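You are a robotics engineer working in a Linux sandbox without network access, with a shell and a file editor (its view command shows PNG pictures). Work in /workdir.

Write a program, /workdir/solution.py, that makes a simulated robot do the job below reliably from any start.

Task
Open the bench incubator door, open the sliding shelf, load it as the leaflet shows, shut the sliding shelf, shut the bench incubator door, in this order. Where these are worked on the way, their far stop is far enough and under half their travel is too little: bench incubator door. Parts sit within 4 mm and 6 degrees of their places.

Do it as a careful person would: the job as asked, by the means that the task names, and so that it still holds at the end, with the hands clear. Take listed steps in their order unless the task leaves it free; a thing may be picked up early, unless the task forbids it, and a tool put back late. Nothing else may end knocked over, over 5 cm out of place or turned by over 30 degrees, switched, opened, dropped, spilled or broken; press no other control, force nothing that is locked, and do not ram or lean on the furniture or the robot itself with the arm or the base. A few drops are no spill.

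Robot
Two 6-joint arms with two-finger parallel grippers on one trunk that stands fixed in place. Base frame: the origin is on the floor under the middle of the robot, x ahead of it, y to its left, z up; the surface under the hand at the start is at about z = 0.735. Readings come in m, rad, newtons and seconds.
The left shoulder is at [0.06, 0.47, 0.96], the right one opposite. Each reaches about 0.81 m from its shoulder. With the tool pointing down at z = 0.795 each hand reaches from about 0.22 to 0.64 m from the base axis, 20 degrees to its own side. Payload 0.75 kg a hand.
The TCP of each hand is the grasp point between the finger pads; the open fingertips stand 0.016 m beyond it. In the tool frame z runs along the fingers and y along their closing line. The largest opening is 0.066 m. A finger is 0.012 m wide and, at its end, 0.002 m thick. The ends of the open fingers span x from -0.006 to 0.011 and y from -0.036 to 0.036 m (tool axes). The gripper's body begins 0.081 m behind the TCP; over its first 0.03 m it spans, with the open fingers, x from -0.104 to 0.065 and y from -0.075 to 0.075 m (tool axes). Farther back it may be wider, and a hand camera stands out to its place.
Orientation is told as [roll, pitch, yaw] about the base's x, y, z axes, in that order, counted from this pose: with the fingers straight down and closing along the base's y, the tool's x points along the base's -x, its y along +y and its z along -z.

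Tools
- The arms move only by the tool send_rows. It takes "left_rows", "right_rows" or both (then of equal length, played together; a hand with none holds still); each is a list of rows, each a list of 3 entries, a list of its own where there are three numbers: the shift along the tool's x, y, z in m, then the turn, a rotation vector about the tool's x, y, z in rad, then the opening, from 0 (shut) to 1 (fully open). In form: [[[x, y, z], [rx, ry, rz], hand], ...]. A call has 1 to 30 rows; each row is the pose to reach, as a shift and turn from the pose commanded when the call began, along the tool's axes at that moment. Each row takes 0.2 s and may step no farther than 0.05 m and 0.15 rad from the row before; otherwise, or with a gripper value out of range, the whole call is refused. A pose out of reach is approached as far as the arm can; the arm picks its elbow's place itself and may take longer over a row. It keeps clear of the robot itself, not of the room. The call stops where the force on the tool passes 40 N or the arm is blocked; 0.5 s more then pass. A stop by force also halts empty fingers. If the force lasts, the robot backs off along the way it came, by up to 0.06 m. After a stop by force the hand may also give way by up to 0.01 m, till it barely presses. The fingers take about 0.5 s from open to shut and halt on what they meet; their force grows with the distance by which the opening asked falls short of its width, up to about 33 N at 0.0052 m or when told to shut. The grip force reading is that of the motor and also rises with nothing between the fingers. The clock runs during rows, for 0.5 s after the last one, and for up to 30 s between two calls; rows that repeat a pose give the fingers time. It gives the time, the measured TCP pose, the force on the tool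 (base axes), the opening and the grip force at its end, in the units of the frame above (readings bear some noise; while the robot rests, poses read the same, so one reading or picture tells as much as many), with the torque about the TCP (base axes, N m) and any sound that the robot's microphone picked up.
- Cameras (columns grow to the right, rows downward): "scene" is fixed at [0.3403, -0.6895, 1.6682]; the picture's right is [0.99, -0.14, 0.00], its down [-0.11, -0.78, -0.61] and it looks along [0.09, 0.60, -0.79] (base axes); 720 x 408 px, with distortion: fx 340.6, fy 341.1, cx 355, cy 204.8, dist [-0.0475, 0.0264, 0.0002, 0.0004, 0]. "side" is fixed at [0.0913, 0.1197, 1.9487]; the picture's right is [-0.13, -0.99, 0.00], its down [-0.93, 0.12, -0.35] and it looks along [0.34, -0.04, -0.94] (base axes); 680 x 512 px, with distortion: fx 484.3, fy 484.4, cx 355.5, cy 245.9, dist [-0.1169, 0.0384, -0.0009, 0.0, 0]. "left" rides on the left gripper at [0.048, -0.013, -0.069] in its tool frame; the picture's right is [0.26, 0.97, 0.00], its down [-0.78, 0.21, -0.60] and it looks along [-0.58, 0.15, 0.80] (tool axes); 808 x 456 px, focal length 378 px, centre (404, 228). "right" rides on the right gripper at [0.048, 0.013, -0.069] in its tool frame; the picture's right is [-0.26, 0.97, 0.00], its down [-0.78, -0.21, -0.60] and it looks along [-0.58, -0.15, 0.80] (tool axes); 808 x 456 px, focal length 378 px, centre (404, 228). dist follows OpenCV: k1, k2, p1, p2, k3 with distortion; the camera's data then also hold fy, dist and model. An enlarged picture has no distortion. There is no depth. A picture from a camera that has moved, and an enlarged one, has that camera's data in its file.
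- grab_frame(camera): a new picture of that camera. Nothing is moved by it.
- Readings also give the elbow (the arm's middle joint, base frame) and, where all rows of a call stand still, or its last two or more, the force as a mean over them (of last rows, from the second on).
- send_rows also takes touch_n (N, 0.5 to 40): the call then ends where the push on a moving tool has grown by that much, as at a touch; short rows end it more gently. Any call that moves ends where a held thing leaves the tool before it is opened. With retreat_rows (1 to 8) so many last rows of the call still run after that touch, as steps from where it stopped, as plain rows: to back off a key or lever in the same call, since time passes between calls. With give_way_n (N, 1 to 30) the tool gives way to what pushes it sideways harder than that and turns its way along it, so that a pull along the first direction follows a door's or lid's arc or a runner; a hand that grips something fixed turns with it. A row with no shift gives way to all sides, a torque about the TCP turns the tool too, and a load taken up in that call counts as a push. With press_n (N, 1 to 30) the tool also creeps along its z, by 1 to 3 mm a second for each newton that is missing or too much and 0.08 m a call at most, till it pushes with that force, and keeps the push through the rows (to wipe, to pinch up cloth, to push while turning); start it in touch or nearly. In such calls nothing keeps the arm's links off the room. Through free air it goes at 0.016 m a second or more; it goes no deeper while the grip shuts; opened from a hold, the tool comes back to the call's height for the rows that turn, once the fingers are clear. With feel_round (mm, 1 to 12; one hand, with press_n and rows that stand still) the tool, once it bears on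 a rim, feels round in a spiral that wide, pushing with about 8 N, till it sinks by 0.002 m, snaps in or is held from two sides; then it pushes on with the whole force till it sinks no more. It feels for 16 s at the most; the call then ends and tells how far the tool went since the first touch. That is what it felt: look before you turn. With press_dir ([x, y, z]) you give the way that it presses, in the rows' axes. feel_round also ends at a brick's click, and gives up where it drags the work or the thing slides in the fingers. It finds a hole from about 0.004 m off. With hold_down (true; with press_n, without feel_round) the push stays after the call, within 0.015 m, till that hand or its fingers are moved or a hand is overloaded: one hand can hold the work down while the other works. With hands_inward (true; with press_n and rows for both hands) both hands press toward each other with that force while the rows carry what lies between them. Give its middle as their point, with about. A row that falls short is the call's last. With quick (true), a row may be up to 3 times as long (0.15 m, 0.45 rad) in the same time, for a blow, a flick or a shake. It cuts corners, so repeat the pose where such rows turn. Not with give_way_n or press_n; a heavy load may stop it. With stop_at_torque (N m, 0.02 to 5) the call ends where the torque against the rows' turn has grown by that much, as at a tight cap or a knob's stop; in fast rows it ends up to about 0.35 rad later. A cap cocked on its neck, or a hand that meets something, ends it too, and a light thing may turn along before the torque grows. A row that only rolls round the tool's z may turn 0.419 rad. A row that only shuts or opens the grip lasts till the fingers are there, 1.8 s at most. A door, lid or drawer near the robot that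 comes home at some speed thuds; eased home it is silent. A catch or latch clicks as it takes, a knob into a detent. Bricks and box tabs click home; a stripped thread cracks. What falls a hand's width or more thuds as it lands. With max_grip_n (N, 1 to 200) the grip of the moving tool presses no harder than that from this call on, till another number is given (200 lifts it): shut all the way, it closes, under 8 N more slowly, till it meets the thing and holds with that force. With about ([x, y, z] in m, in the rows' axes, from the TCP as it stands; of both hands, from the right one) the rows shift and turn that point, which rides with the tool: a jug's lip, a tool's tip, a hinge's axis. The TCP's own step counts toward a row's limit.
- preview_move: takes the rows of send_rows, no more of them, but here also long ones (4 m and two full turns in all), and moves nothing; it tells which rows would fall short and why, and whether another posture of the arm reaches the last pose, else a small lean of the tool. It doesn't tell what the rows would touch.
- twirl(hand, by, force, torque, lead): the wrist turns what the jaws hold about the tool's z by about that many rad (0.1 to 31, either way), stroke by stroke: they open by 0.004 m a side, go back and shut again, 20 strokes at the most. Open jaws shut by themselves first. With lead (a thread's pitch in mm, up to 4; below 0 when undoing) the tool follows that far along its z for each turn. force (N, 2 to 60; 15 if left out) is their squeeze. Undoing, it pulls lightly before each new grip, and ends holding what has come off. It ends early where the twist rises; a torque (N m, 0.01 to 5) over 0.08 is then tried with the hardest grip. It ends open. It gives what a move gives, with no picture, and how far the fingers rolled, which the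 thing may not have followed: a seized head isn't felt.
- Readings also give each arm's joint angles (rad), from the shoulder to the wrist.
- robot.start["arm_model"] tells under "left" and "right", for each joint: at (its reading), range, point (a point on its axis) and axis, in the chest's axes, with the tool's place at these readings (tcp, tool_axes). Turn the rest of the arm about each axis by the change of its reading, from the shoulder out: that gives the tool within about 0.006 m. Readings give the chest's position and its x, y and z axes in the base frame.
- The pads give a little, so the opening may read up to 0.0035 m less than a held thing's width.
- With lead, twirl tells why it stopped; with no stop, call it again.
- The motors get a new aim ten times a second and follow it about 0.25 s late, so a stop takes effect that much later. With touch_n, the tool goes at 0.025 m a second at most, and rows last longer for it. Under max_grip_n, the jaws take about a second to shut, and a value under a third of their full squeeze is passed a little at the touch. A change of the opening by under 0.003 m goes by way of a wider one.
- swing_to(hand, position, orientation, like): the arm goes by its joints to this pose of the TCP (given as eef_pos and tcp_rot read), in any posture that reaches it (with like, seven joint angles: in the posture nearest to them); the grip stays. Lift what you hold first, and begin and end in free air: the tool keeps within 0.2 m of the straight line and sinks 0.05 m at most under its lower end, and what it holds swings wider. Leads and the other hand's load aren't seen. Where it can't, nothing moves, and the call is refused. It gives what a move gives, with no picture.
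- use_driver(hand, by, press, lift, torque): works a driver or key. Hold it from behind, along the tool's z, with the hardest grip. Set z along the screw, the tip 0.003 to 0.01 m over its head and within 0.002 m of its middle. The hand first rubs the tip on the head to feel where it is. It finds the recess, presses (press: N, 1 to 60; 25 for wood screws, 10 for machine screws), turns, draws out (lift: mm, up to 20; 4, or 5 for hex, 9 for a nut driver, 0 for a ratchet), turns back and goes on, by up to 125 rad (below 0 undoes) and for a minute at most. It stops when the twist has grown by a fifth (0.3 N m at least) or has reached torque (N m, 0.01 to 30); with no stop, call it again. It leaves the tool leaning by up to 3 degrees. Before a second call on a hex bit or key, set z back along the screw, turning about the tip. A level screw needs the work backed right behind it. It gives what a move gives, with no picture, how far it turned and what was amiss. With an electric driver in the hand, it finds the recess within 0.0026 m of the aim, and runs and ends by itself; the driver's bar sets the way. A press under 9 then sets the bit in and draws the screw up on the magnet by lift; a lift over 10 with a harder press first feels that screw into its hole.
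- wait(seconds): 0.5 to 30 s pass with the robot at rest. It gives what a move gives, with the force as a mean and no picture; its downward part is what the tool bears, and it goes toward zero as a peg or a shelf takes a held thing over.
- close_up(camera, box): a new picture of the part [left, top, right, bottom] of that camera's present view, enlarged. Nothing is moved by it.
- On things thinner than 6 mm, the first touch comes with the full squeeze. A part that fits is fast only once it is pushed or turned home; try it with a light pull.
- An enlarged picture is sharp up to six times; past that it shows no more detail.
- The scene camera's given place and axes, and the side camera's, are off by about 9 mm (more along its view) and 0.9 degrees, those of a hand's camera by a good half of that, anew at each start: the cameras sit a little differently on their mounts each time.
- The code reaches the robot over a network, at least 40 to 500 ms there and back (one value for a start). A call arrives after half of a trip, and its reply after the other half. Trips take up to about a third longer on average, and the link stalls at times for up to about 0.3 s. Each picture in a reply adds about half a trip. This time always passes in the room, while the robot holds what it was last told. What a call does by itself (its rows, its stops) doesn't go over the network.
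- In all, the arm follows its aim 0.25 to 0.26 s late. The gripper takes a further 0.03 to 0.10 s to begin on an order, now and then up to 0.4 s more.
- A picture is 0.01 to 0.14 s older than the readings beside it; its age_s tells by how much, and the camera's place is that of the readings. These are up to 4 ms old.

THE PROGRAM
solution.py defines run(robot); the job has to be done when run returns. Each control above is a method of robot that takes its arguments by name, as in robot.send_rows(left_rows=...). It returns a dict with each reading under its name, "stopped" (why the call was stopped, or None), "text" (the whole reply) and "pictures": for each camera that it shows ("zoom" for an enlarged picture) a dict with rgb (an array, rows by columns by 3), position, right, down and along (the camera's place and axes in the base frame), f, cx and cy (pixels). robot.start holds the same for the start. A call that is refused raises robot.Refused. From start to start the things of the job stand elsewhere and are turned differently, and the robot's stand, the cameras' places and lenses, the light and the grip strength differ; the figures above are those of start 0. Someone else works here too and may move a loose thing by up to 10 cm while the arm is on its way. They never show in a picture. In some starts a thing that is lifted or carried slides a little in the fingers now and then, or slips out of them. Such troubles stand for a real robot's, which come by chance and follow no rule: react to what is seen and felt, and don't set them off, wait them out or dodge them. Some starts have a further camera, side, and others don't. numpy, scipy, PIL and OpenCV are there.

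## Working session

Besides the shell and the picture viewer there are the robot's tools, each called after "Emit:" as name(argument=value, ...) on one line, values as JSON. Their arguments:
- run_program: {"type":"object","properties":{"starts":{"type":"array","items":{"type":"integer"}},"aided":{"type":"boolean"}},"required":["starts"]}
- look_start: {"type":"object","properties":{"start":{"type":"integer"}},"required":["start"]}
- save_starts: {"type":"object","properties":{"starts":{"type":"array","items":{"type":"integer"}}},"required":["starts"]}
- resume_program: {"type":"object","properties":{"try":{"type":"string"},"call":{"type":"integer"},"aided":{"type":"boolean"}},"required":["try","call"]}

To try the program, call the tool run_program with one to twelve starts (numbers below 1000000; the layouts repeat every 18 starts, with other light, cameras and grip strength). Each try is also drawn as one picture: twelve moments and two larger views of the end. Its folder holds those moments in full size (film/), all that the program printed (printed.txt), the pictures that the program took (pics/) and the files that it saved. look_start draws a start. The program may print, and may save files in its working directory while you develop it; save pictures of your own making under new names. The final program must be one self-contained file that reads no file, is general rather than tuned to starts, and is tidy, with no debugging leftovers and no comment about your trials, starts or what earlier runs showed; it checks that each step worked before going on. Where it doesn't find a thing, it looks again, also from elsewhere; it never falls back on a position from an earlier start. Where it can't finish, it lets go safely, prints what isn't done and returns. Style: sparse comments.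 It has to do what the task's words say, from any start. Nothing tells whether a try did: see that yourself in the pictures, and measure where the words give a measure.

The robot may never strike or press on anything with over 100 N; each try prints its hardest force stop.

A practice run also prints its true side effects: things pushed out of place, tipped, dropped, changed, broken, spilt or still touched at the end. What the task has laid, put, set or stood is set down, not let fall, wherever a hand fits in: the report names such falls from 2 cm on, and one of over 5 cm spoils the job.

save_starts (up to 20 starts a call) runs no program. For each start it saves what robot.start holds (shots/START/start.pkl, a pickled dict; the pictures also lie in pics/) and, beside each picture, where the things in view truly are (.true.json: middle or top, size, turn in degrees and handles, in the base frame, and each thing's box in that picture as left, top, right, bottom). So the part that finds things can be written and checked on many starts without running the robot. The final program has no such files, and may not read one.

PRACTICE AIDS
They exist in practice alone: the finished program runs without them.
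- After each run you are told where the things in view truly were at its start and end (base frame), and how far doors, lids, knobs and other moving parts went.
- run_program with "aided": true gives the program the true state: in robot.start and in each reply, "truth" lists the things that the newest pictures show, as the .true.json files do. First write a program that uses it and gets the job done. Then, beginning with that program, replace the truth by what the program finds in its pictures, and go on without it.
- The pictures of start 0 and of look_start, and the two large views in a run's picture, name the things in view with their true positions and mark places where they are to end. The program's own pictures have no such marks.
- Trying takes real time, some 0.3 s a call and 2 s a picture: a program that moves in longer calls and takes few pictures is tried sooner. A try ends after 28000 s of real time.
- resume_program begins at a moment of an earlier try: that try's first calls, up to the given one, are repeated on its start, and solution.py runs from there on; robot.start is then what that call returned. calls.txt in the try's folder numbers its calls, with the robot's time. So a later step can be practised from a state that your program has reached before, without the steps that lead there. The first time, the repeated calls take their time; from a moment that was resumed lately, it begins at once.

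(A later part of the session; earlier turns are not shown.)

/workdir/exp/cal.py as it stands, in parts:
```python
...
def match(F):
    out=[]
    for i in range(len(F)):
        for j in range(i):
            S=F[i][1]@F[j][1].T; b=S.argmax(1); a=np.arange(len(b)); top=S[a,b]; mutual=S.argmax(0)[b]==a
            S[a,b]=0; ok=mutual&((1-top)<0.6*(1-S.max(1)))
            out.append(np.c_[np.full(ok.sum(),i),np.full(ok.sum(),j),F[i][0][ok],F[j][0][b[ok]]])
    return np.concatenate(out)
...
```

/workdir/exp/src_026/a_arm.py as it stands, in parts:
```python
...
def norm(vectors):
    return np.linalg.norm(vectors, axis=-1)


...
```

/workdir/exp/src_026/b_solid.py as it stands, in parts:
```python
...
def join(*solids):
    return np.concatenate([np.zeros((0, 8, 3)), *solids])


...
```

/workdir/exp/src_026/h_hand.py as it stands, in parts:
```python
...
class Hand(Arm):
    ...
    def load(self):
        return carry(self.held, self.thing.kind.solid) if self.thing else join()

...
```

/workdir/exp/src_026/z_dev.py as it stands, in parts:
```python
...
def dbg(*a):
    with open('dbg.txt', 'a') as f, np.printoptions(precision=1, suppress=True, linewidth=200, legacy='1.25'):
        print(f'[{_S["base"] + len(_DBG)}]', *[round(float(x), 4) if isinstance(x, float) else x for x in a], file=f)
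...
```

```bash
cd /workdir && for s in 20 22 24 26 33 34 35 36 41 43; do echo "=== $s"; ./lg 026_start$s | grep -E 'RETRY|REPLY|SEEK|UNCOVER|cpu [0-9.]+ MB|END' | cut -c1-230 | grep -v 'click' ; done; df -h /workdir | tail -1
```

```text
=== 20
[116] REPLY ['stopped in row 1 (left hand): the held thing left the tool; the commanded pose is now the measured one']
[116] !!!! RETRY the left arm was stopped: stopped in row 1 (left hand): the held thing left the tool; the commanded pose is now the measured one
[131] SEEK carrier [290.3 -92.4] 4 [(([290.8, -95.8, 732.7]), 0.78, 532, '[1.4, -0.4, -2.3] 0.4deg tilt0'), (([290.1, -95.2, 736.7]), 0.44, 529, '[1.1, -0.6, 1.7] 0.4deg tilt0')]
[256] !!!! RETRY the pan slipped out
[257] REPLY ['stopped in row 1 (left hand): the held thing left the tool; the commanded pose is now the measured one']
[257] !!!! RETRY the left arm was stopped: stopped in row 1 (left hand): the held thing left the tool; the commanded pose is now the measured one
[280] SEEK pan [502.1 58.9] 4 [(([498.3, 63.8, 830.3]), 0.69, 386, '[0.5, -0.5, -0.7] -0.1deg tilt0')]
[901] ==== STEP 22 END t 1853.7 cpu 170
[901] cpu 170.0849 MB 245
=== 22
[883] ==== STEP 22 END t 1760.2 cpu 148
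[883] cpu 147.6019 MB 243
=== 24
[887] ==== STEP 22 END t 1911.3 cpu 154
[887] cpu 153.7745 MB 243
=== 26
[827] REPLY ['stopped in row 2 (left hand): the force on the tool passed its limit at 40 N (the readings are from after the stop); the commanded pose is now the measured one']
[831] !!!! RETRY the left arm was stopped: stopped in row 2 (left hand): the force on the tool passed its limit at 40 N (the readings are from after the stop); the commanded pose is now the measured one
[871] ==== STEP 22 END t 2147.7 cpu 131
[871] cpu 131.1222 MB 244
=== 33
[108] !!!! RETRY the dish has moved
[121] SEEK dish [443.3 -140.4] 4 [(([450.9, -72.2, 733.7]), 0.77, 279, '[-0.1, -0.6, -1.3] 0.0deg tilt0'), (([450.9, -72.2, 750.]), 0.42, 276, '[-0.1, -0.5, 3.0] 0.0deg tilt0'), (([450.7, -74.6, 739.4]), 0.37, 286, '[-0.2, -2.1, 4
[800] REPLY ['stopped in row 2 (left hand): the force on the tool passed its limit at 40 N (the readings are from after the stop); the commanded pose is now the measured one']
[804] !!!! RETRY the left arm was stopped: stopped in row 2 (left hand): the force on the tool passed its limit at 40 N (the readings are from after the stop); the commanded pose is now the measured one
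[846] ==== STEP 22 END t 1700.9 cpu 136
[846] cpu 135.5593 MB 243
=== 34
[691] !!!! RETRY the blue flask has moved
[709] SEEK blue flask [354.5 311.] 4 [(([379.6, 400. , 758.8]), 0.79, 371, '[-0.7, -1.6, -0.2] -0.4deg tilt0')]
[846] ==== STEP 22 END t 1945.9 cpu 155
[846] cpu 154.9832 MB 242
=== 35
[85] !!!! RETRY the carrier has moved
[99] SEEK carrier [407.6 -122.8] 4 [(([330.1, -122.3, 735.3]), 0.74, 466, '[0.7, 1.5, 0.3] 0.1deg tilt0'), (([331.9, -122.4, 742.8]), 0.38, 473, '[0.7, 0.0, 7.7] 0.4deg tilt0')]
[605] REPLY ['heard: thud', 'stopped in row 17 (left hand): the held thing left the tool; the commanded pose is now the measured one']
[605] !!!! RETRY the left arm was stopped: stopped in row 17 (left hand): the held thing left the tool; the commanded pose is now the measured one
[627] SEEK dish [342.4 145.2] 4 [(([406.8, 163.3, 748.5]), 0.36, 132, '[-0.8, 0.5, 1.5] 0.0deg tilt180')]
[645] !!!! RETRY the dish is not where it was
[663] SEEK dish [407. 164.4] 4 []
[672] SEEK dish [480. 220.] 4 [(([407.7, 163.7, 748.2]), 0.39, 248, '[0.1, 0.9, 1.2] 0.0deg tilt180')]
[687] !!!! RETRY the dish is not where it was
[704] SEEK dish [407.9 164.5] 4 []
[714] SEEK dish [480. 220.] 4 [(([408.3, 164.4, 750.1]), 0.39, 173, '[0.7, 1.6, 3.1] 0.0deg tilt180'), (([396. , 79.7, 893.9]), 0.34, 200, '[32.5, -39.0, 58.9] 0.0deg tilt0')]
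[782] !!!! RETRY no free way for the left arm
[1097] ==== STEP 22 END t 2292.4 cpu 216
[1097] cpu 216.0323 MB 250
=== 36
[855] ==== STEP 22 END t 1957.4 cpu 133
[855] cpu 133.4465 MB 242
=== 41
[835] !!!! RETRY the blue flask has moved
[855] SEEK blue flask [345.6 306.8] 4 [(([395.7, 281.7, 758.6]), 0.73, 672, '[0.9, -2.5, -0.4] -0.2deg tilt0'), (([395.6, 281.7, 758.7]), 0.74, 686, '[0.8, -2.5, -0.3] -0.2deg tilt0')]
[958] ==== STEP 22 END t 2320.6 cpu 154
[958] cpu 154.198 MB 242
=== 43
[130] !!!! RETRY the dish has moved
[145] SEEK dish [477.8 -138.8] 4 [(([387.4, -161.4, 733.7]), 0.64, 295, '[-1.2, 1.4, -1.3] 0.0deg tilt0'), (([387.5, -161.7, 741.4]), 0.43, 296, '[-1.1, 1.2, -5.6] 0.0deg tilt0'), (([387.7, -161.8, 735.2]), 0.59, 296, '[-0.9, 1.1,
[949] ==== STEP 22 END t 2139.3 cpu 168
[949] cpu 168.0466 MB 242
/dev/vda        252G  6.6G   75G   9% /
```

```bash
cd /workdir && for s in 26 33 22; do echo "=== $s"; ./lg 026_start$s | awk '/shutting the shelf/{p=1} p' | cut -c1-200; done
```

```text
=== 26
[815] ==== STEP 19 shutting the shelf t 2006.8 cpu 130
[818] reach [-0.6 -2.8 1.6]
[819] reach [0.1 -2.5 0.5]
[820] reach [-0.1 -1. 1.]
[823] shelf 0.006 0.005 [-14.2 18. 4.9]
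[824] shelf 0.004 0.0026 [-13.9 18.7 5.5]
[825] shelf 0.002 0.0014 [-13.9 17.1 4.1]
[826] shelf 0.0 0.0009 [-20. 22.1 7.9]
[827] REPLY ['stopped in row 2 (left hand): the force on the tool passed its limit at 40 N (the readings are from after the stop); the commanded pose is now the measured one']
[831] !!!! RETRY the left arm was stopped: stopped in row 2 (left hand): the force on the tool passed its limit at 40 N (the readings are from after the stop); the commanded pose is now the measured o
[834] ==== STEP 20 shutting the door t 2048.1 cpu 130
[838] reach [-1.7 2.1 0.7]
[839] reach [-0.4 -0.7 -2.1]
[840] reach [1. -1.2 -0.7]
[842] door [49.2 49.1] [-9.4 -21.5 0.4]
[848] see door 0.74 74 [49.1 48.9] [48.8, -0.0, 7.0]
[851] reach [-3. -1.7 -0.7]
[852] reach [-0.7 1. -4.7]
[853] reach [0.8 1.2 -2.2]
[856] door [1.5 0.9] [-17.1 13.2 0.9]
[857] REPLY ['heard: click']
[857] door [0.8 0.2] [-14.3 12. 0.3]
[858] door [0.1 -0.4] [-19.8 14.2 0.7]
[865] see door 0.76 146 [-0.4 0.1] [-0.0, -0.0]
[866] ==== STEP 21 clearing the hands t 2133.1 cpu 131
[871] ==== STEP 22 END t 2147.7 cpu 131
[871] cpu 131.1222 MB 244
=== 33
[788] ==== STEP 19 shutting the shelf t 1579.4 cpu 134
[791] reach [-1.1 -0.6 -0.2]
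[794] shelf 0.006 0.0083 [-14.5 20.5 3.2]
[795] shelf 0.004 0.0065 [-16.2 22.4 2.9]
[796] shelf 0.002 0.0036 [-15.9 21.2 3.]
[797] shelf 0.0 0.0014 [-14.9 19.6 4.2]
[798] shelf -0.002 0.0005 [-15.7 21.2 3.5]
[799] shelf -0.004 -0.0003 [-17.8 20.8 4.3]
[800] REPLY ['stopped in row 2 (left hand): the force on the tool passed its limit at 40 N (the readings are from after the stop); the commanded pose is now the measured one']
[804] !!!! RETRY the left arm was stopped: stopped in row 2 (left hand): the force on the tool passed its limit at 40 N (the readings are from after the stop); the commanded pose is now the measured o
[807] ==== STEP 20 shutting the door t 1613.7 cpu 135
[811] reach [-1.9 1.1 0.4]
[812] reach [-1.1 0.7 -0.2]
[814] door [49.2 49.4] [-10.6 -19.1 -3.6]
[820] see door 0.45 94 [49.4 49.2] [49.3, -0.0, 7.0]
[823] reach [-1.8 -1.7 0.]
[824] reach [-1.5 -0.6 -2.]
[825] reach [-1.4 0.6 -2.1]
[828] door [1.5 2.2] [-18.6 11.1 -2.8]
[829] door [0.8 1.2] [-18.6 13. -4.]
[830] door [0.1 0.7] [-19.6 11.8 -3.6]
[831] REPLY ['heard: click']
[831] door [-0.6 0.] [-8.3 2. 0.2]
[838] see door 0.3 145 [0. -0.3] [0.0, -0.0]
[840] see door 0.63 172 [0. -0.3] [0.0, -0.0]
[841] ==== STEP 21 clearing the hands t 1689.2 cpu 136
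[846] ==== STEP 22 END t 1700.9 cpu 136
[846] cpu 135.5593 MB 243
=== 22
[835] ==== STEP 19 shutting the shelf t 1659.9 cpu 147
[838] reach [0.2 -0.8 0.7]
[841] shelf 0.006 0.0076 [-15.1 15.4 4.7]
[842] shelf 0.004 0.0052 [-15.1 16.2 4.2]
[843] shelf 0.002 0.0041 [-15.4 15.1 4.5]
[844] shelf 0.0 0.0017 [-15.5 17.4 4.9]
[845] shelf -0.002 0.0007 [-20.3 21.1 6.9]
[846] shelf -0.004 0.0005 [-26.6 26.4 8.8]
[850] ==== STEP 20 shutting the door t 1686.1 cpu 147
[854] reach [-0.7 0.1 -0.2]
[856] door [59.9 59.8] [-8.7 -19.4 -3.6]
[863] see door 0.73 80 [59.8 59.9] [59.7, -0.0, 7.0]
[867] reach [-0.7 0.1 1.1]
[870] door [1.5 0.9] [-16.8 11.6 -5.1]
[871] REPLY ['heard: click']
[871] door [0.8 0.3] [-18.6 12.4 -4.3]
[872] door [0.1 -0.] [-20.6 13.8 -4.2]
[878] see door 0.74 105 [-0. 0.] [-0.0, -0.0]
[879] ==== STEP 21 clearing the hands t 1753.2 cpu 148
[883] ==== STEP 22 END t 1760.2 cpu 148
[883] cpu 147.6019 MB 243
```

```bash
cd /workdir && ./lg 026_start35 | awk -F'[][]' '$2>=595 && $2<=860' | cut -c1-200 | grep -v 'aim\|reach'; cat runs/026_start35/printed.txt | tail -20; ls runs/026_start35 | head -50
```

```text
[598] fit dish 1 0.63 100 [-0.9 -0.5 -1.1 -0. -0. 0.] off [0.4, -0.2, -1.1] 0.0deg tilt0
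[598] fit dish 2 0.52 196 [-0.4 -0.1 -0.3 0. -0. 0.] off [0.9, 0.2, -0.3] 0.0deg tilt0
[600] gripped dish 0.0374 0.0385
[602] load dish 0.54 90 [-0.5 0.1 -0.9 0.1 13.8 -0.] 0.0374 [-0.5, 0.1, -0.6] 0.0deg tilt1
[605] REPLY ['heard: thud', 'stopped in row 17 (left hand): the held thing left the tool; the commanded pose is now the measured one']
[605] !!!! RETRY the left arm was stopped: stopped in row 17 (left hand): the held thing left the tool; the commanded pose is now the measured one
[619] shelf 3 0.36 1549 [0.7 -0.2 -0.4] [-1.1 0.8 -0.4] [79.4, 0.1925]
[627] SEEK dish [342.4 145.2] 4 [(([406.8, 163.3, 748.5]), 0.36, 132, '[-0.8, 0.5, 1.5] 0.0deg tilt180')]
[627] MOVE dish left 408 (38.5, 0, 2, 2.36, 0, 0.0, 0.0) [406.8 163.3] (([435., 550.]), 3.14)
[629] MISSES? dish 0.32 100 [-0.1 0.1 0.2] [-0.8, 0.5, 1.5] 0.0deg tilt180
[629] fit dish 1 0.33 100 [0.2 1.1 1. -0. -0. -2.8] off [-0.6, 1.6, 2.5] 0.0deg tilt180
[634] fit dish 1 0.18 100 [0.6 -0.3 1.2 -0. -0. 1.3] off [0.0, 1.3, 1.2] 0.0deg tilt180
[640] MISSES? dish 0.25 100 [0. 0.1 0.2] [-0.6, 1.6, 0.0] 0.0deg tilt180
[640] fit dish 1 0.25 100 [0.3 -0.5 0.9 -0. -0. 11.9] off [-0.3, 1.1, 0.9] 0.0deg tilt180
[642] MISSES? dish 0.23 100 [-0.1 0.1 0.2] [-0.6, 1.6, 0.0] 0.0deg tilt180
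[642] fit dish 1 0.23 100 [0.5 -0.7 0.8 -0. -0. 2.9] off [-0.1, 0.8, 0.8] 0.0deg tilt180
[645] MISSES? dish 0.18 100 [-0.2 0. 0.1] [-0.6, 1.6, 0.0] 0.0deg tilt180
[645] fit dish 1 0.18 100 [-0.5 -1.1 0.9 -0. -0. -5.2] off [-1.1, 0.4, 0.9] 0.0deg tilt180
[645] !!!! RETRY the dish is not where it was
[654] shelf 3 0.38 1333 [0.1 0.3 0.] [-1.1 1.1 0.] [79.4, 0.1924]
[663] SEEK dish [407. 164.4] 4 []
[672] SEEK dish [480. 220.] 4 [(([407.7, 163.7, 748.2]), 0.39, 248, '[0.1, 0.9, 1.2] 0.0deg tilt180')]
[672] MOVE dish left 409 (38.5, 0, 2, 2.36, 0, 0.0, 0.0) [407.7 163.7] (([435., 550.]), 3.14)
[674] fit dish 1 0.4 100 [0.2 0.8 1. -0. 0. 8.1] off [0.3, 1.7, 2.2] 0.0deg tilt180
[678] fit dish 1 0.2 100 [-0.3 -0.5 1.2 -0. -0. 0.4] off [-0.1, 1.2, 1.2] 0.0deg tilt180
[682] MISSES? dish 0.23 100 [0. 0.1 0.2] [0.3, 1.7, 0.0] 0.0deg tilt180
[682] fit dish 1 0.22 100 [-0.5 -0.7 0.9 -0. -0. 3.] off [-0.1, 1.0, 0.9] 0.0deg tilt180
[684] MISSES? dish 0.26 100 [-0.1 0.1 0.2] [0.3, 1.7, 0.0] 0.0deg tilt180
[684] fit dish 1 0.26 100 [-0.3 -0.5 0.9 -0. -0. 0.2] off [-0.0, 1.2, 0.9] 0.0deg tilt180
[687] MISSES? dish 0.16 100 [-0.2 0. 0.1] [0.3, 1.7, 0.0] 0.0deg tilt180
[687] fit dish 1 0.17 100 [-1.3 -1.3 0.8 -0. -0. 6.1] off [-1.0, 0.6, 0.8] 0.0deg tilt180
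[687] !!!! RETRY the dish is not where it was
[696] shelf 3 0.35 1409 [0.2 -0.1 -0.4] [-1.1 1.1 -0.4] [79.4, 0.1922]
[704] SEEK dish [407.9 164.5] 4 []
[714] SEEK dish [480. 220.] 4 [(([408.3, 164.4, 750.1]), 0.39, 173, '[0.7, 1.6, 3.1] 0.0deg tilt180'), (([396. , 79.7, 893.9]), 0.34, 200, '[32.5, -39.0, 58.9] 0.0deg tilt0')]
[714] MOVE dish left 401 (38.5, 0, 2, 2.36, 0, 0.0, 0.0) [408.3 164.4] (([435., 550.]), 3.14)
[717] fit dish 1 0.37 100 [-0.2 0.5 0.8 -0. 0. 4.3] off [0.5, 2.1, 4.0] 0.0deg tilt180
[720] fit dish 1 0.21 100 [-0.7 0.5 -1.7 -0. -0. 1.7] off [-0.2, 2.6, 2.3] 0.0deg tilt180
[725] fit dish 1 0.39 100 [0.1 0.5 0.7 -0. 0. 1.4] off [0.6, 2.6, 4.7] 0.0deg tilt180
[728] fit dish 1 0.19 100 [-1. 0.8 -1.9 -0. -0. 3.1] off [-0.4, 3.4, 2.8] 0.0deg tilt180
[728] fit dish 2 0.26 200 [0.1 0.2 0.6 -0. 0. -0.3] off [0.6, 2.8, 5.2] 0.0deg tilt180
[730] gripped dish 0.0345 0.0385
[732] load dish 0.23 71 [-0.4 -0.3 0.3 -0.1 -95.3 -0.] 0.0345 [-0.3, 3.8, 4.1] 0.0deg tilt179
[738] load dish 0.38 71 [0.1 0. 1.5 -0. 14.8 0.] 0.0345 [-5.8, 3.5, 2.7] 0.0deg tilt179
[741] down 2.3892
[744] MOVE dish left 169 (38.5, 0, 2, -2.36, 0, 0.0, 0.0) [440.1 552.9] (([380.5, 572.7]), 2.75)
[748] MISSES? dish 0.02 100 [0. 0.1 0.2] [-0.2, 11.3, 0.5] 0.0deg tilt180
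[748] fit dish 1 0.74 100 [-1.7 -10.5 0.6 0. -0. 0.4] off [-1.9, 0.7, 1.1] 0.0deg tilt180
[753] fit dish 1 0.72 96 [-0.5 1.2 0.1 0. 0. -0.] off [-2.4, 1.9, 0.1] 0.0deg tilt180
[753] fit dish 2 0.36 196 [-0.1 0.7 1.7 -0. -0. -1.3] off [-2.0, 1.4, 1.7] 0.0deg tilt180
[757] gripped dish 0.037 0.0385
[759] load dish 0.58 78 [0.5 0.1 -1.4 -0. -1.9 -0.] 0.037 [-3.2, 1.2, 0.5] 0.0deg tilt179
[763] load dish 0.58 80 [-0.3 0. 0.2 -0. 15.9 0.] 0.037 [-3.6, 0.6, 0.3] 0.0deg tilt90
[765] down 0.0573
[768] MOVE dish left 105 (38.5, 0, 10, -0.79, 0, 0.0, 0.0) [383.3 572.8] (([455., 550.]), 0.0)
[774] fit dish 1 0.48 86 [1. 2.9 -0.1 -0. -0. 2.] off [-2.7, 1.1, -0.6] 0.0deg tilt90
[777] fit dish 1 0.52 88 [-1.3 0.6 -1.1 -0. -0. -5.4] off [-4.0, 1.7, -0.4] 0.0deg tilt90
[777] fit dish 2 0.33 173 [-1.3 0.6 -1. -0. -0. -4.9] off [-4.0, 1.7, -0.3] 0.0deg tilt90
[779] gripped dish 0.0372 0.0385
[781] load dish 0.55 86 [1.9 0. -1.2 -0.6 13.4 -0.] 0.0372 [-3.8, 0.9, -0.1] 0.0deg tilt90
[782] !!!! RETRY no free way for the left arm
[785] load dish 0.59 87 [0.1 0. -0.1 -0.1 -2.2 0.] 0.0372 [-3.5, 1.1, -0.3] 0.0deg tilt89
[789] load dish 0.48 82 [0.1 0. -0. 0.1 5.9 0.] 0.0372 [-3.7, 1.0, 0.0] 0.0deg tilt0
[791] down 0.1835
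[803] shelf 3 0.4 1274 [0.5 0.1 0.5] [-1. 1.2 0.5] [79.4, 0.1918]
[803] MOVE dish left 13 (38.5, 0, 10, 0.15, 0, 0.0, 0.0) [338.7 599.6] None
[806] fit dish 1 0.75 96 [-0.4 0.1 -0.6 -0. -0. 0.] off [-3.2, 0.5, -0.6] 0.0deg tilt0
[808] fit dish 1 0.71 96 [0.5 0.2 -0.3 0. 0. -0.] off [-2.6, 0.7, -0.3] 0.0deg tilt0
[808] fit dish 2 0.62 192 [0.3 0.1 -0.2 -0. -0. 0.] off [-2.9, 0.6, -0.2] 0.0deg tilt0
[810] gripped dish 0.0378 0.0385
[812] load dish 0.48 89 [0.5 0. 0.2 0. -7.6 0.] 0.0378 [-3.1, -0.2, -0.3] 0.0deg tilt0
[816] load dish 0.58 87 [0.2 0.1 -0.4 0.1 2.1 0.] 0.0372 [-1.4, 1.0, -0.6] 0.0deg tilt1
[818] load dish 0.59 87 [0.1 0.1 -0. 0. -0.6 0.] 0.0372 [-1.1, 0.8, -0.4] 0.0deg tilt1
[821] load dish 0.57 86 [0.1 0. -0. 0. 2.4 0.] 0.0372 [-1.3, 0.8, -0.1] 0.0deg tilt1
[821] highest [0.7 -0.3 1.1] 0.0304
[829] shelf 2 0.31 407 [0.7 0. 1.6] [-0.7 1.2 1.6] [79.4, 0.1915]
[829] check 0.66 190 [0.1 0.9 -0.5 -14.9 8.4 0.]
[829] CHECK [-0.7, 0.1, -0.9] 0.0deg tilt0 seat [-0.4, 0.6, 0.0] 0.0deg tilt0 err [-0.2 -0.6 -0.9] -0.681 False
[830] ==== STEP 12 loading one orange flask t 1789.2 cpu 194
[830] MOVE orange flask left 10 (50, 0, 20, 0.0, 1, 0.0, 0.0) [329.2 284.1] None
[832] fit orange flask 1 0.82 164 [0.1 0.3 -0. -0. -0. -2.1] off [-1.3, -0.2, -0.2] 0.3deg tilt0
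[835] fit orange flask 1 0.61 168 [-1.2 0.1 -0.1 -0. -0. 1.6] off [-2.5, -0.2, -0.1] 0.4deg tilt0
[835] fit orange flask 2 0.58 362 [-0.1 0.1 0.1 -0. 0. 1.] off [-1.4, -0.1, 0.1] 0.4deg tilt0
[837] gripped orange flask 0.0488 0.05
[839] load orange flask 0.6 161 [0.1 -0.1 0. -0.1 -10.9 0.9] 0.0488 [-1.6, 0.4, 0.6] 0.4deg tilt0
[843] load orange flask 0.57 175 [-0. 0. 0.1 -0.1 3.4 0.4] 0.0488 [-1.6, 0.5, -0.2] 0.5deg tilt1
[845] load orange flask 0.59 173 [-0. 0. -0. -0.1 0.9 0.3] 0.0488 [-1.2, 0.5, -0.6] 0.3deg tilt0
[848] load orange flask 0.58 173 [0. -0. 0. -0.1 -0.3 0.3] 0.0488 [-0.6, 0.2, -0.1] 0.2deg tilt1
[848] highest [0.3 -0.1 51.1] 0.0267
[850] load orange flask 0.56 161 [-0.1 -0.1 -0.3 -0.1 -3.1 0.6] 0.0488 [-0.8, 0.6, -0.2] 0.5deg tilt1
[850] highest [1.4 0.3 0.1] -0.1192
[858] shelf 2 0.34 821 [-0.5 -0. 0.1] [-1.3 1.2 0.1] [79.3, 0.1913]
[858] check 0.73 311 [-0.3 0.3 -0.2 6.7 -3.4 -5.1]
[858] CHECK [-0.4, 0.3, -0.0] 0.3deg tilt0 seat [-1.4, 0.3, -0.0] 0.3deg tilt0 err [0.9 0. -0.1] 0.2311 False
[859] ==== STEP 13 loading one orange flask t 1841.0 cpu 197
[859] MOVE orange flask left 4 (50, 8, 20, -0.25, 0, 0.0, 0.0) [447.9 303.9] None
cal.pkl
calls.txt
dbg.txt
film
film.png
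log.pkl
pics
printed.txt
solution.py
state_1028_2148.0.pkl
state_1048_2188.7.pkl
state_1062_2215.3.pkl
state_1093_2285.4.pkl
state_1097_2292.4.pkl
state_161_364.1.pkl
state_189_422.7.pkl
state_212_480.9.pkl
state_233_529.6.pkl
state_293_632.9.pkl
state_379_819.9.pkl
state_442_956.8.pkl
state_474_1014.9.pkl
state_504_1068.2.pkl
state_564_1201.2.pkl
state_81_186.4.pkl
state_830_1789.2.pkl
state_859_1841.0.pkl
state_890_1890.9.pkl
state_921_1947.4.pkl
state_962_2028.7.pkl
state_993_2083.7.pkl
```

```bash
cd /workdir && python3 - <<'E'
import glob,re,numpy as np
for f in sorted(glob.glob('runs/02[346]*/dbg.txt')):
    rows=[];out=[]
    for l in open(f):
        m=re.match(r'\[(\d+)\]\s+shelf (-?[\d.e-]+) (-?[\d.e-]+) \[([^\]]*)\]\s*$',l)
        if m: rows.append((int(m[1]),float(m[2]),float(m[3]),np.array(m[4].split(),float)))
    groups=[]
    for r in rows:
        if groups and r[0]-groups[-1][-1][0]<=2: groups[-1].append(r)
        else: groups.append([r])
    print(f[5:16],' | '.join(' '.join(f"{r[2]*1e3:.1f}:{np.linalg.norm(r[3]-g[0][3]):.1f}" for r in g)+f" |F|={np.linalg.norm(g[-1][3]):.0f}" for g in groups))
E
```

```text
Traceback (most recent call last):
  File "<stdin>", line 6, in <module>
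ValueError: could not convert string to float: '8.7,'
```

```bash
cd /workdir && python3 - <<'E'
import pickle,numpy as np
for s in (24,35,41,43):
    st,D=pickle.load(open(f'runs/026_start{s}/log.pkl','rb'))
    print('==',s)
    import re
    k=[int(re.match(r'\[(\d+)',l)[1]) for l in open(f'runs/026_start{s}/dbg.txt') if 'shutting the shelf' in l][0]
    best=None
    for d in D[k-40:k]:
        t=d['reply'].get('truth')
        if t and (best is None or len(t)>=len(best)): best=t
    out=[t['now'] for t in best if t['name']=='sliding shelf']
    for t in best:
        if 'centre' in t and 'size' in t and any(w in t['name'] for w in ('dish','logger')): print(t['name'],np.round(np.array(t['centre'])+[out[0],0,0],4),t.get('tilt'))
E
```

```text
== 24
dish carrier [0.6085 0.14   0.84  ] 0
small culture dish [0.6505 0.161  0.835 ] 0
small culture dish [0.5675 0.119  0.835 ] 0
small culture dish [0.5685 0.161  0.835 ] 0
small culture dish [0.6505 0.119  0.835 ] 0
temperature logger [0.7015 0.139  0.833 ] 0
== 35
dish carrier [0.6087 0.14   0.84  ] 0
small culture dish [0.6497 0.117  0.835 ] 0
small culture dish [0.5667 0.162  0.835 ] 0
small culture dish [0.5667 0.118  0.835 ] 0
small culture dish [0.6507 0.162  0.835 ] 0
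temperature logger [0.7017 0.14   0.833 ] 0
== 41
dish carrier [0.6094 0.09   0.84  ] 0
small culture dish [0.6494 0.068  0.835 ] 0
small culture dish [0.6494 0.112  0.835 ] 0
small culture dish [0.5684 0.069  0.835 ] 0
small culture dish [0.5684 0.111  0.835 ] 0
temperature logger [0.7014 0.089  0.833 ] 0
== 43
dish carrier [0.6088 0.14   0.84  ] 0
small culture dish [0.5678 0.119  0.835 ] 0
small culture dish [0.6508 0.118  0.835 ] 0
small culture dish [0.6508 0.162  0.835 ] 0
small culture dish [0.5688 0.162  0.835 ] 0
temperature logger [0.7028 0.14   0.833 ] 0
```

```bash
cd /workdir && python3 - <<'E'
import glob,re,numpy as np
for f in sorted(glob.glob('runs/02[346]*/dbg.txt')):
    rows=[];out=[]
    for l in open(f):
        m=re.match(r'\[(\d+)\]\s+shelf (-?[\d.e-]+) (-?[\d.e-]+) \[([^\]]*)\]\s*$',l)
        if m: rows.append((int(m[1]),float(m[2]),float(m[3]),np.array(m[4].replace(',',' ').split(),float)))
    groups=[]
    for r in rows:
        if groups and r[0]-groups[-1][-1][0]<=2: groups[-1].append(r)
        else: groups.append([r])
    print(f[5:16],' | '.join(' '.join(f"{r[2]*1e3:.1f}:{np.linalg.norm(r[3]-g[0][3]):.1f}" for r in g)+f" |F|={np.linalg.norm(g[-1][3]):.0f}" for g in groups))
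E
```

```text
023_start0/ 192.7:0.0 195.8:3.3 196.2:9.4 |F|=29 | 192.6:0.0 193.5:13.2 198.4:8.5 |F|=27 | 2.3:0.0 0.3:0.6 -0.1:10.9 -0.2:15.5 |F|=38
023_start1/ 191.7:0.0 192.8:8.9 193.3:15.0 |F|=34
023_start2/ 193.9:0.0 194.9:6.1 195.5:11.3 |F|=32
023_start3/ 192.1:0.0 194.5:5.8 195.2:10.7 |F|=27 | 56.1:0.0 |F|=20 | 193.2:0.0 196.1:5.4 196.6:10.1 |F|=27 | 56.9:0.0 |F|=21 | 192.9:0.0 195.5:6.8 196.3:14.3 |F|=27 | 55.9:0.0 |F|=22 | 193.4:0.0 196.1:5.7 196.6:10.6 |F|=28 | 57.3:0.0 |F|=21 | 192.3:0.0 196.5:4.2 197.1:11.3 |F|=28
023_start5/ 192.0:0.0 195.7:4.5 196.2:11.3 |F|=32 | 8.2:0.0 6.3:1.6 |F|=22 | 4.6:0.0 3.1:7.3 1.7:8.1 -0.1:13.4 -0.2:22.1 |F|=38
023_start7/ 193.7:0.0 197.5:2.7 198.4:7.0 |F|=25 | 5.8:0.0 3.4:1.8 2.1:5.0 1.8:14.0 |F|=36
023_start8/ 190.8:0.0 191.8:6.0 |F|=26
023_start9/ 191.6:0.0 192.9:7.7 193.4:16.9 |F|=29 | 192.8:0.0 193.6:13.1 194.1:15.2 |F|=29 | 192.6:0.0 193.3:8.5 198.6:8.2 |F|=23 | 4.6:0.0 1.5:1.7 0.6:2.8 0.5:9.9 0.3:17.3 |F|=38
024_start1/ 190.1:0.0 194.8:2.5 195.3:7.3 |F|=35 | 191.8:0.0 192.5:6.9 198.8:3.5 |F|=28 | 9.5:0.0 7.1:2.8 4.8:1.9 2.1:1.9 1.0:1.3 0.1:6.2 0.0:12.2 |F|=32
024_start10 194.0:0.0 197.1:7.5 197.6:12.2 |F|=29 | 7.4:0.0 5.2:1.6 3.2:0.8 1.7:3.4 1.6:6.5 1.4:20.6 |F|=39
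024_start11 190.5:0.0 194.0:4.0 197.1:3.4 |F|=28 | 192.1:0.0 192.8:10.5 |F|=27 | 8.6:0.0 6.0:1.0 3.9:2.4 1.8:2.6 -0.8:1.2 -1.1:6.3 -1.3:16.8 |F|=37
024_start12 193.1:0.0 196.0:10.0 |F|=33 | 7.7:0.0 6.4:2.4 3.9:3.2 1.8:3.2 0.4:12.7 |F|=34
024_start13 194.9:0.0 198.4:1.7 198.8:7.5 |F|=28 | 6.4:0.0 4.5:0.3 2.3:1.2 0.9:0.7 -0.3:9.3 |F|=30
024_start14 192.0:0.0 192.7:7.9 197.8:3.9 |F|=29 | 5.9:0.0 4.0:0.8 2.2:1.0 0.2:1.0 0.1:3.3 -0.2:16.0 |F|=39
024_start2/ 194.4:0.0 196.0:8.1 196.6:11.0 |F|=31
024_start3/ 192.1:0.0 192.7:8.3 197.6:3.9 |F|=28 | 7.7:0.0 5.9:0.9 3.9:1.5 1.4:0.9 0.3:4.2 0.1:12.5 |F|=35
024_start6/ 193.2:0.0 195.2:6.9 195.7:10.6 |F|=27 | 8.2:0.0 6.2:1.1 3.7:1.4 2.1:2.0 1.3:6.3 1.2:8.2 1.1:17.0 |F|=38
024_start8/ 192.7:0.0 197.8:1.0 198.4:5.7 |F|=23
026_start20 190.9:0.0 191.7:7.7 198.5:4.1 |F|=32 | 4.6:0.0 2.4:2.0 1.0:3.9 0.7:11.7 |F|=38
026_start22 192.6:0.0 194.4:7.6 195.1:9.6 |F|=32 | 190.4:0.0 190.9:7.5 197.0:4.0 |F|=26 | 7.6:0.0 5.2:0.9 4.1:0.5 1.7:2.0 0.7:8.0 0.5:16.4 |F|=38
026_start24 189.4:0.0 195.1:0.9 195.6:3.8 |F|=29 | 6.1:0.0 3.7:1.3 2.6:5.0 0.4:2.1 0.1:3.8 -0.1:10.3 |F|=31
026_start26 189.9:0.0 193.6:6.8 194.1:11.9 |F|=32 | 5.0:0.0 2.6:1.0 1.4:1.2 0.9:7.7 |F|=31
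026_start33 192.0:0.0 196.3:1.3 197.4:8.1 |F|=30 | 8.3:0.0 6.5:2.6 3.6:1.6 1.4:1.4 0.5:1.4 -0.3:3.5 |F|=28
026_start34 193.2:0.0 195.0:5.8 195.8:12.2 |F|=33 | 9.8:0.0 7.2:0.9 5.2:1.9 1.7:3.2 0.0:2.7 -0.5:11.2 |F|=33
026_start35 193.2:0.0 194.9:9.3 |F|=28 | 6.6:0.0 4.9:2.4 2.7:1.5 1.9:3.7 1.7:13.1 |F|=34
026_start36 190.9:0.0 195.2:1.3 195.7:3.2 |F|=30 | 6.8:0.0 5.4:1.5 3.4:5.1 1.6:2.0 1.4:7.4 1.2:15.3 |F|=37
026_start41 192.5:0.0 195.7:3.7 196.2:9.1 |F|=31 | 9.7:0.0 6.7:1.6 5.2:0.6 1.5:2.0 0.8:8.3 0.6:13.7 |F|=37
026_start43 190.8:0.0 192.0:6.7 197.7:2.8 |F|=28 | 7.5:0.0 4.8:1.5 3.1:1.4 1.6:4.7 0.3:5.2 0.2:7.7 0.2:12.5 |F|=34
```

```bash
cd /workdir && python3 - <<'E'
import glob,re,numpy as np,ast
cnt={'pan':1,'carrier':1,'logger':1,'dish':4,'orange flask':3,'blue flask':3}
for f in sorted(glob.glob('runs/02[346]*/dbg.txt')):
    o=[];c=[]
    for l in open(f):
        m=re.match(r'\[\d+\] found ([a-z ]+) (\[.*\])',l)
        if m:
            v=[b for a,b in ast.literal_eval(m[2])]+[0]; n=cnt[m[1]]
            o.append(f"{m[1][:3]} {v[n-1]:.2f}/{v[n]:.2f}")
        if '] cabinet' in l: c.append(l.split()[5][:4])
        if '] fingers' in l: c.append('f'+l.split()[3][:4])
    print(f[5:16],' '.join(o[:6]),c,len(o))
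E
```

```text
023_start0/ pan 0.64/0.25 car 0.66/0.09 log 0.45/0.11 dis 0.57/0.14 ora 0.66/0.14 blu 0.63/0.09 ['f0.94', 'f0.94', '0.59', '0.57'] 12
023_start1/ pan 0.52/0.08 car 0.68/0.08 log 0.40/0.15 dis 0.50/0.17 ora 0.63/0.13 blu 0.58/0.15 ['f0.95', 'f0.94', '0.53', '0.50'] 12
023_start2/ pan 0.80/0.29 car 0.66/0.06 log 0.63/0.08 dis 0.54/0.18 ora 0.68/0.10 blu 0.69/0.07 ['f0.95', 'f0.95', '0.66', '0.58'] 12
023_start3/ pan 0.74/0.36 car 0.62/0.09 log 0.56/0.18 dis 0.63/0.16 ora 0.60/0.05 blu 0.53/0.07 ['f0.92', 'f0.95', '0.57', '0.60'] 12
023_start5/ pan 0.66/0.26 car 0.60/0.09 log 0.52/0.12 dis 0.54/0.14 ora 0.66/0.14 blu 0.68/0.11 ['f0.95', 'f0.95', '0.58', '0.56'] 12
023_start7/ pan 0.71/0.33 car 0.71/0.10 log 0.63/0.07 dis 0.65/0.16 ora 0.66/0.10 blu 0.62/0.08 ['f0.91', 'f0.9', '0.57', '0.56'] 12
023_start8/ pan 0.68/0.31 car 0.75/0.07 log 0.57/0.09 dis 0.70/0.15 ora 0.64/0.10 blu 0.63/0.12 ['f0.94', 'f0.96', '0.56', '0.59'] 12
023_start9/ pan 0.77/0.23 car 0.63/0.08 log 0.61/0.11 dis 0.57/0.18 ora 0.68/0.10 blu 0.67/0.18 ['f0.95', 'f0.94', '0.60', '0.64'] 12
024_start1/ pan 0.56/0.11 car 0.65/0.07 log 0.44/0.17 dis 0.55/0.21 ora 0.66/0.15 blu 0.65/0.09 ['f0.96', 'f0.93', '0.57', '0.57'] 12
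024_start10 pan 0.66/0.35 car 0.71/0.08 log 0.65/0.15 dis 0.69/0.17 ora 0.70/0.12 blu 0.70/0.12 ['f0.95', 'f0.95', '0.59', '0.64'] 12
024_start11 pan 0.76/0.38 car 0.65/0.07 log 0.56/0.23 dis 0.73/0.18 ora 0.70/0.11 blu 0.67/0.05 ['f0.94', 'f0.93', '0.74', '0.74'] 12
024_start12 pan 0.64/0.28 car 0.69/0.07 log 0.59/0.10 dis 0.66/0.15 ora 0.72/0.17 blu 0.73/0.05 ['f0.95', 'f0.92', '0.70', '0.70'] 12
024_start13 pan 0.65/0.43 car 0.72/0.37 log 0.55/0.17 dis 0.69/0.17 ora 0.66/0.10 blu 0.70/0.10 ['f0.94', 'f0.96', '0.68', '0.68'] 12
024_start14 pan 0.61/0.28 car 0.69/0.07 log 0.61/0.09 dis 0.65/0.16 ora 0.64/0.07 blu 0.63/0.12 ['f0.94', 'f0.95', '0.56', '0.56'] 12
024_start2/ pan 0.80/0.32 car 0.64/0.05 log 0.62/0.08 dis 0.61/0.19 ora 0.71/0.08 blu 0.72/0.08 ['f0.95', 'f0.95', '0.71', '0.66'] 12
024_start3/ pan 0.63/0.40 car 0.58/0.08 log 0.50/0.15 dis 0.60/0.18 ora 0.64/0.10 blu 0.62/0.07 ['f0.92', 'f0.95', '0.60', '0.59'] 12
024_start6/ pan 0.67/0.34 car 0.64/0.12 log 0.63/0.12 dis 0.72/0.17 ora 0.68/0.11 blu 0.68/0.09 ['f0.93', 'f0.95', '0.67', '0.62'] 12
024_start8/ pan 0.68/0.35 car 0.72/0.07 log 0.57/0.09 dis 0.71/0.16 ora 0.67/0.10 blu 0.68/0.10 ['f0.94', 'f0.96', '0.61', '0.64'] 12
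026_start20 pan 0.82/0.20 car 0.66/0.05 log 0.59/0.07 dis 0.57/0.17 ora 0.69/0.08 blu 0.70/0.07 ['f0.94', 'f0.95', '0.67', '0.63'] 12
026_start22 pan 0.79/0.27 car 0.62/0.07 log 0.58/0.12 dis 0.64/0.08 ora 0.72/0.10 blu 0.64/0.09 ['f0.95', 'f0.95', '0.66', '0.62'] 12
026_start24 pan 0.63/0.14 car 0.65/0.12 log 0.65/0.09 dis 0.72/0.16 ora 0.69/0.11 blu 0.68/0.07 ['f0.94', 'f0.94', '0.69', '0.51'] 12
026_start26 pan 0.60/0.27 car 0.70/0.32 log 0.58/0.10 dis 0.69/0.16 ora 0.72/0.11 blu 0.71/0.11 ['f0.88', 'f0.95', '0.72', '0.72'] 12
026_start33 pan 0.59/0.29 car 0.69/0.24 log 0.61/0.16 dis 0.65/0.17 ora 0.63/0.06 blu 0.67/0.09 ['f0.95', 'f0.91', '0.65', '0.63'] 12
026_start34 pan 0.69/0.19 car 0.69/0.09 log 0.61/0.22 dis 0.59/0.19 ora 0.71/0.08 blu 0.70/0.08 ['f0.95', 'f0.94', '0.60', '0.58'] 12
026_start35 pan 0.58/0.12 car 0.67/0.07 log 0.59/0.11 dis 0.62/0.16 ora 0.64/0.10 blu 0.65/0.15 ['f0.94', 'f0.89', '0.54', '0.56'] 12
026_start36 pan 0.55/0.29 car 0.64/0.09 log 0.47/0.17 dis 0.58/0.15 ora 0.70/0.10 blu 0.72/0.05 ['f0.94', 'f0.94', '0.57', '0.59'] 12
026_start41 pan 0.62/0.17 car 0.58/0.08 log 0.54/0.11 dis 0.61/0.16 ora 0.66/0.11 blu 0.66/0.12 ['f0.94', 'f0.95', '0.57', '0.49'] 12
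026_start43 pan 0.67/0.23 car 0.65/0.08 log 0.62/0.13 dis 0.67/0.16 ora 0.68/0.11 blu 0.65/0.10 ['f0.93', 'f0.83', '0.65', '0.62'] 12
```

```bash
cd /workdir && python3 - <<'E'
import json,glob
f=sorted(glob.glob('shots/4/pics/*.true.json'))
print(f)
t=json.load(open(f[-1]))
for x in (t if isinstance(t,list) else t.get('things',t)):
    if any(w in x['name'] for w in ('door','shelf','incub','leaf')): print(x)
print(sorted({x['name'] for x in t}))
E
ls runs; cat runs/026_start22/printed.txt
```

```text
['shots/4/pics/000_left.true.json', 'shots/4/pics/000_right.true.json', 'shots/4/pics/000_scene.true.json', 'shots/4/pics/000_side.true.json']
{'name': 'bench incubator door', 'centre': [0.498, 0.061, 0.871], 'handles': [[0.458, 0.19, 0.88]], 'moves': 'turns', 'axis': [0.0, 0.0, 1.0], 'pivot': [0.506, -0.12, 0.735], 'now': 0.0, 'shut_open': [0.0, 150.0], 'box': [351, 190, 396, 290]}
{'name': 'sliding shelf', 'centre': [0.628, 0.047, 0.824], 'handles': [[0.524, 0.081, 0.841]], 'moves': 'slides', 'axis': [-1.0, 0.0, 0.0], 'now': 0.0, 'shut_open': [0.0, 0.235]}
004_start0
004_start10
004_start6
005_start13
005_start2
005_start4
006_start4
007_start4
008_start4
009_start4
010_start4
011_start4
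012_start4
013_start4
014_start4
015_start13
015_start2
015_start4
015_start7
016_start4
017_start4
018_start0
018_start17
018_start4
018_start6
019_start17
019_start4
019_start6
020_start4
021_start4
022_start4
023_start0
023_start1
023_start2
023_start3
023_start5
023_start7
023_start8
023_start9
024_start1
024_start10
024_start11
024_start12
024_start13
024_start14
024_start2
024_start3
024_start6
024_start8
025_start1
025_start2
025_start3
025_start6
026_start20
026_start22
026_start24
026_start26
026_start33
026_start34
026_start35
026_start36
026_start41
026_start43Traceback (most recent call last):
  File "<stdin>", line 7, in <module>
TypeError: string indices must be integers, not 'str'
```

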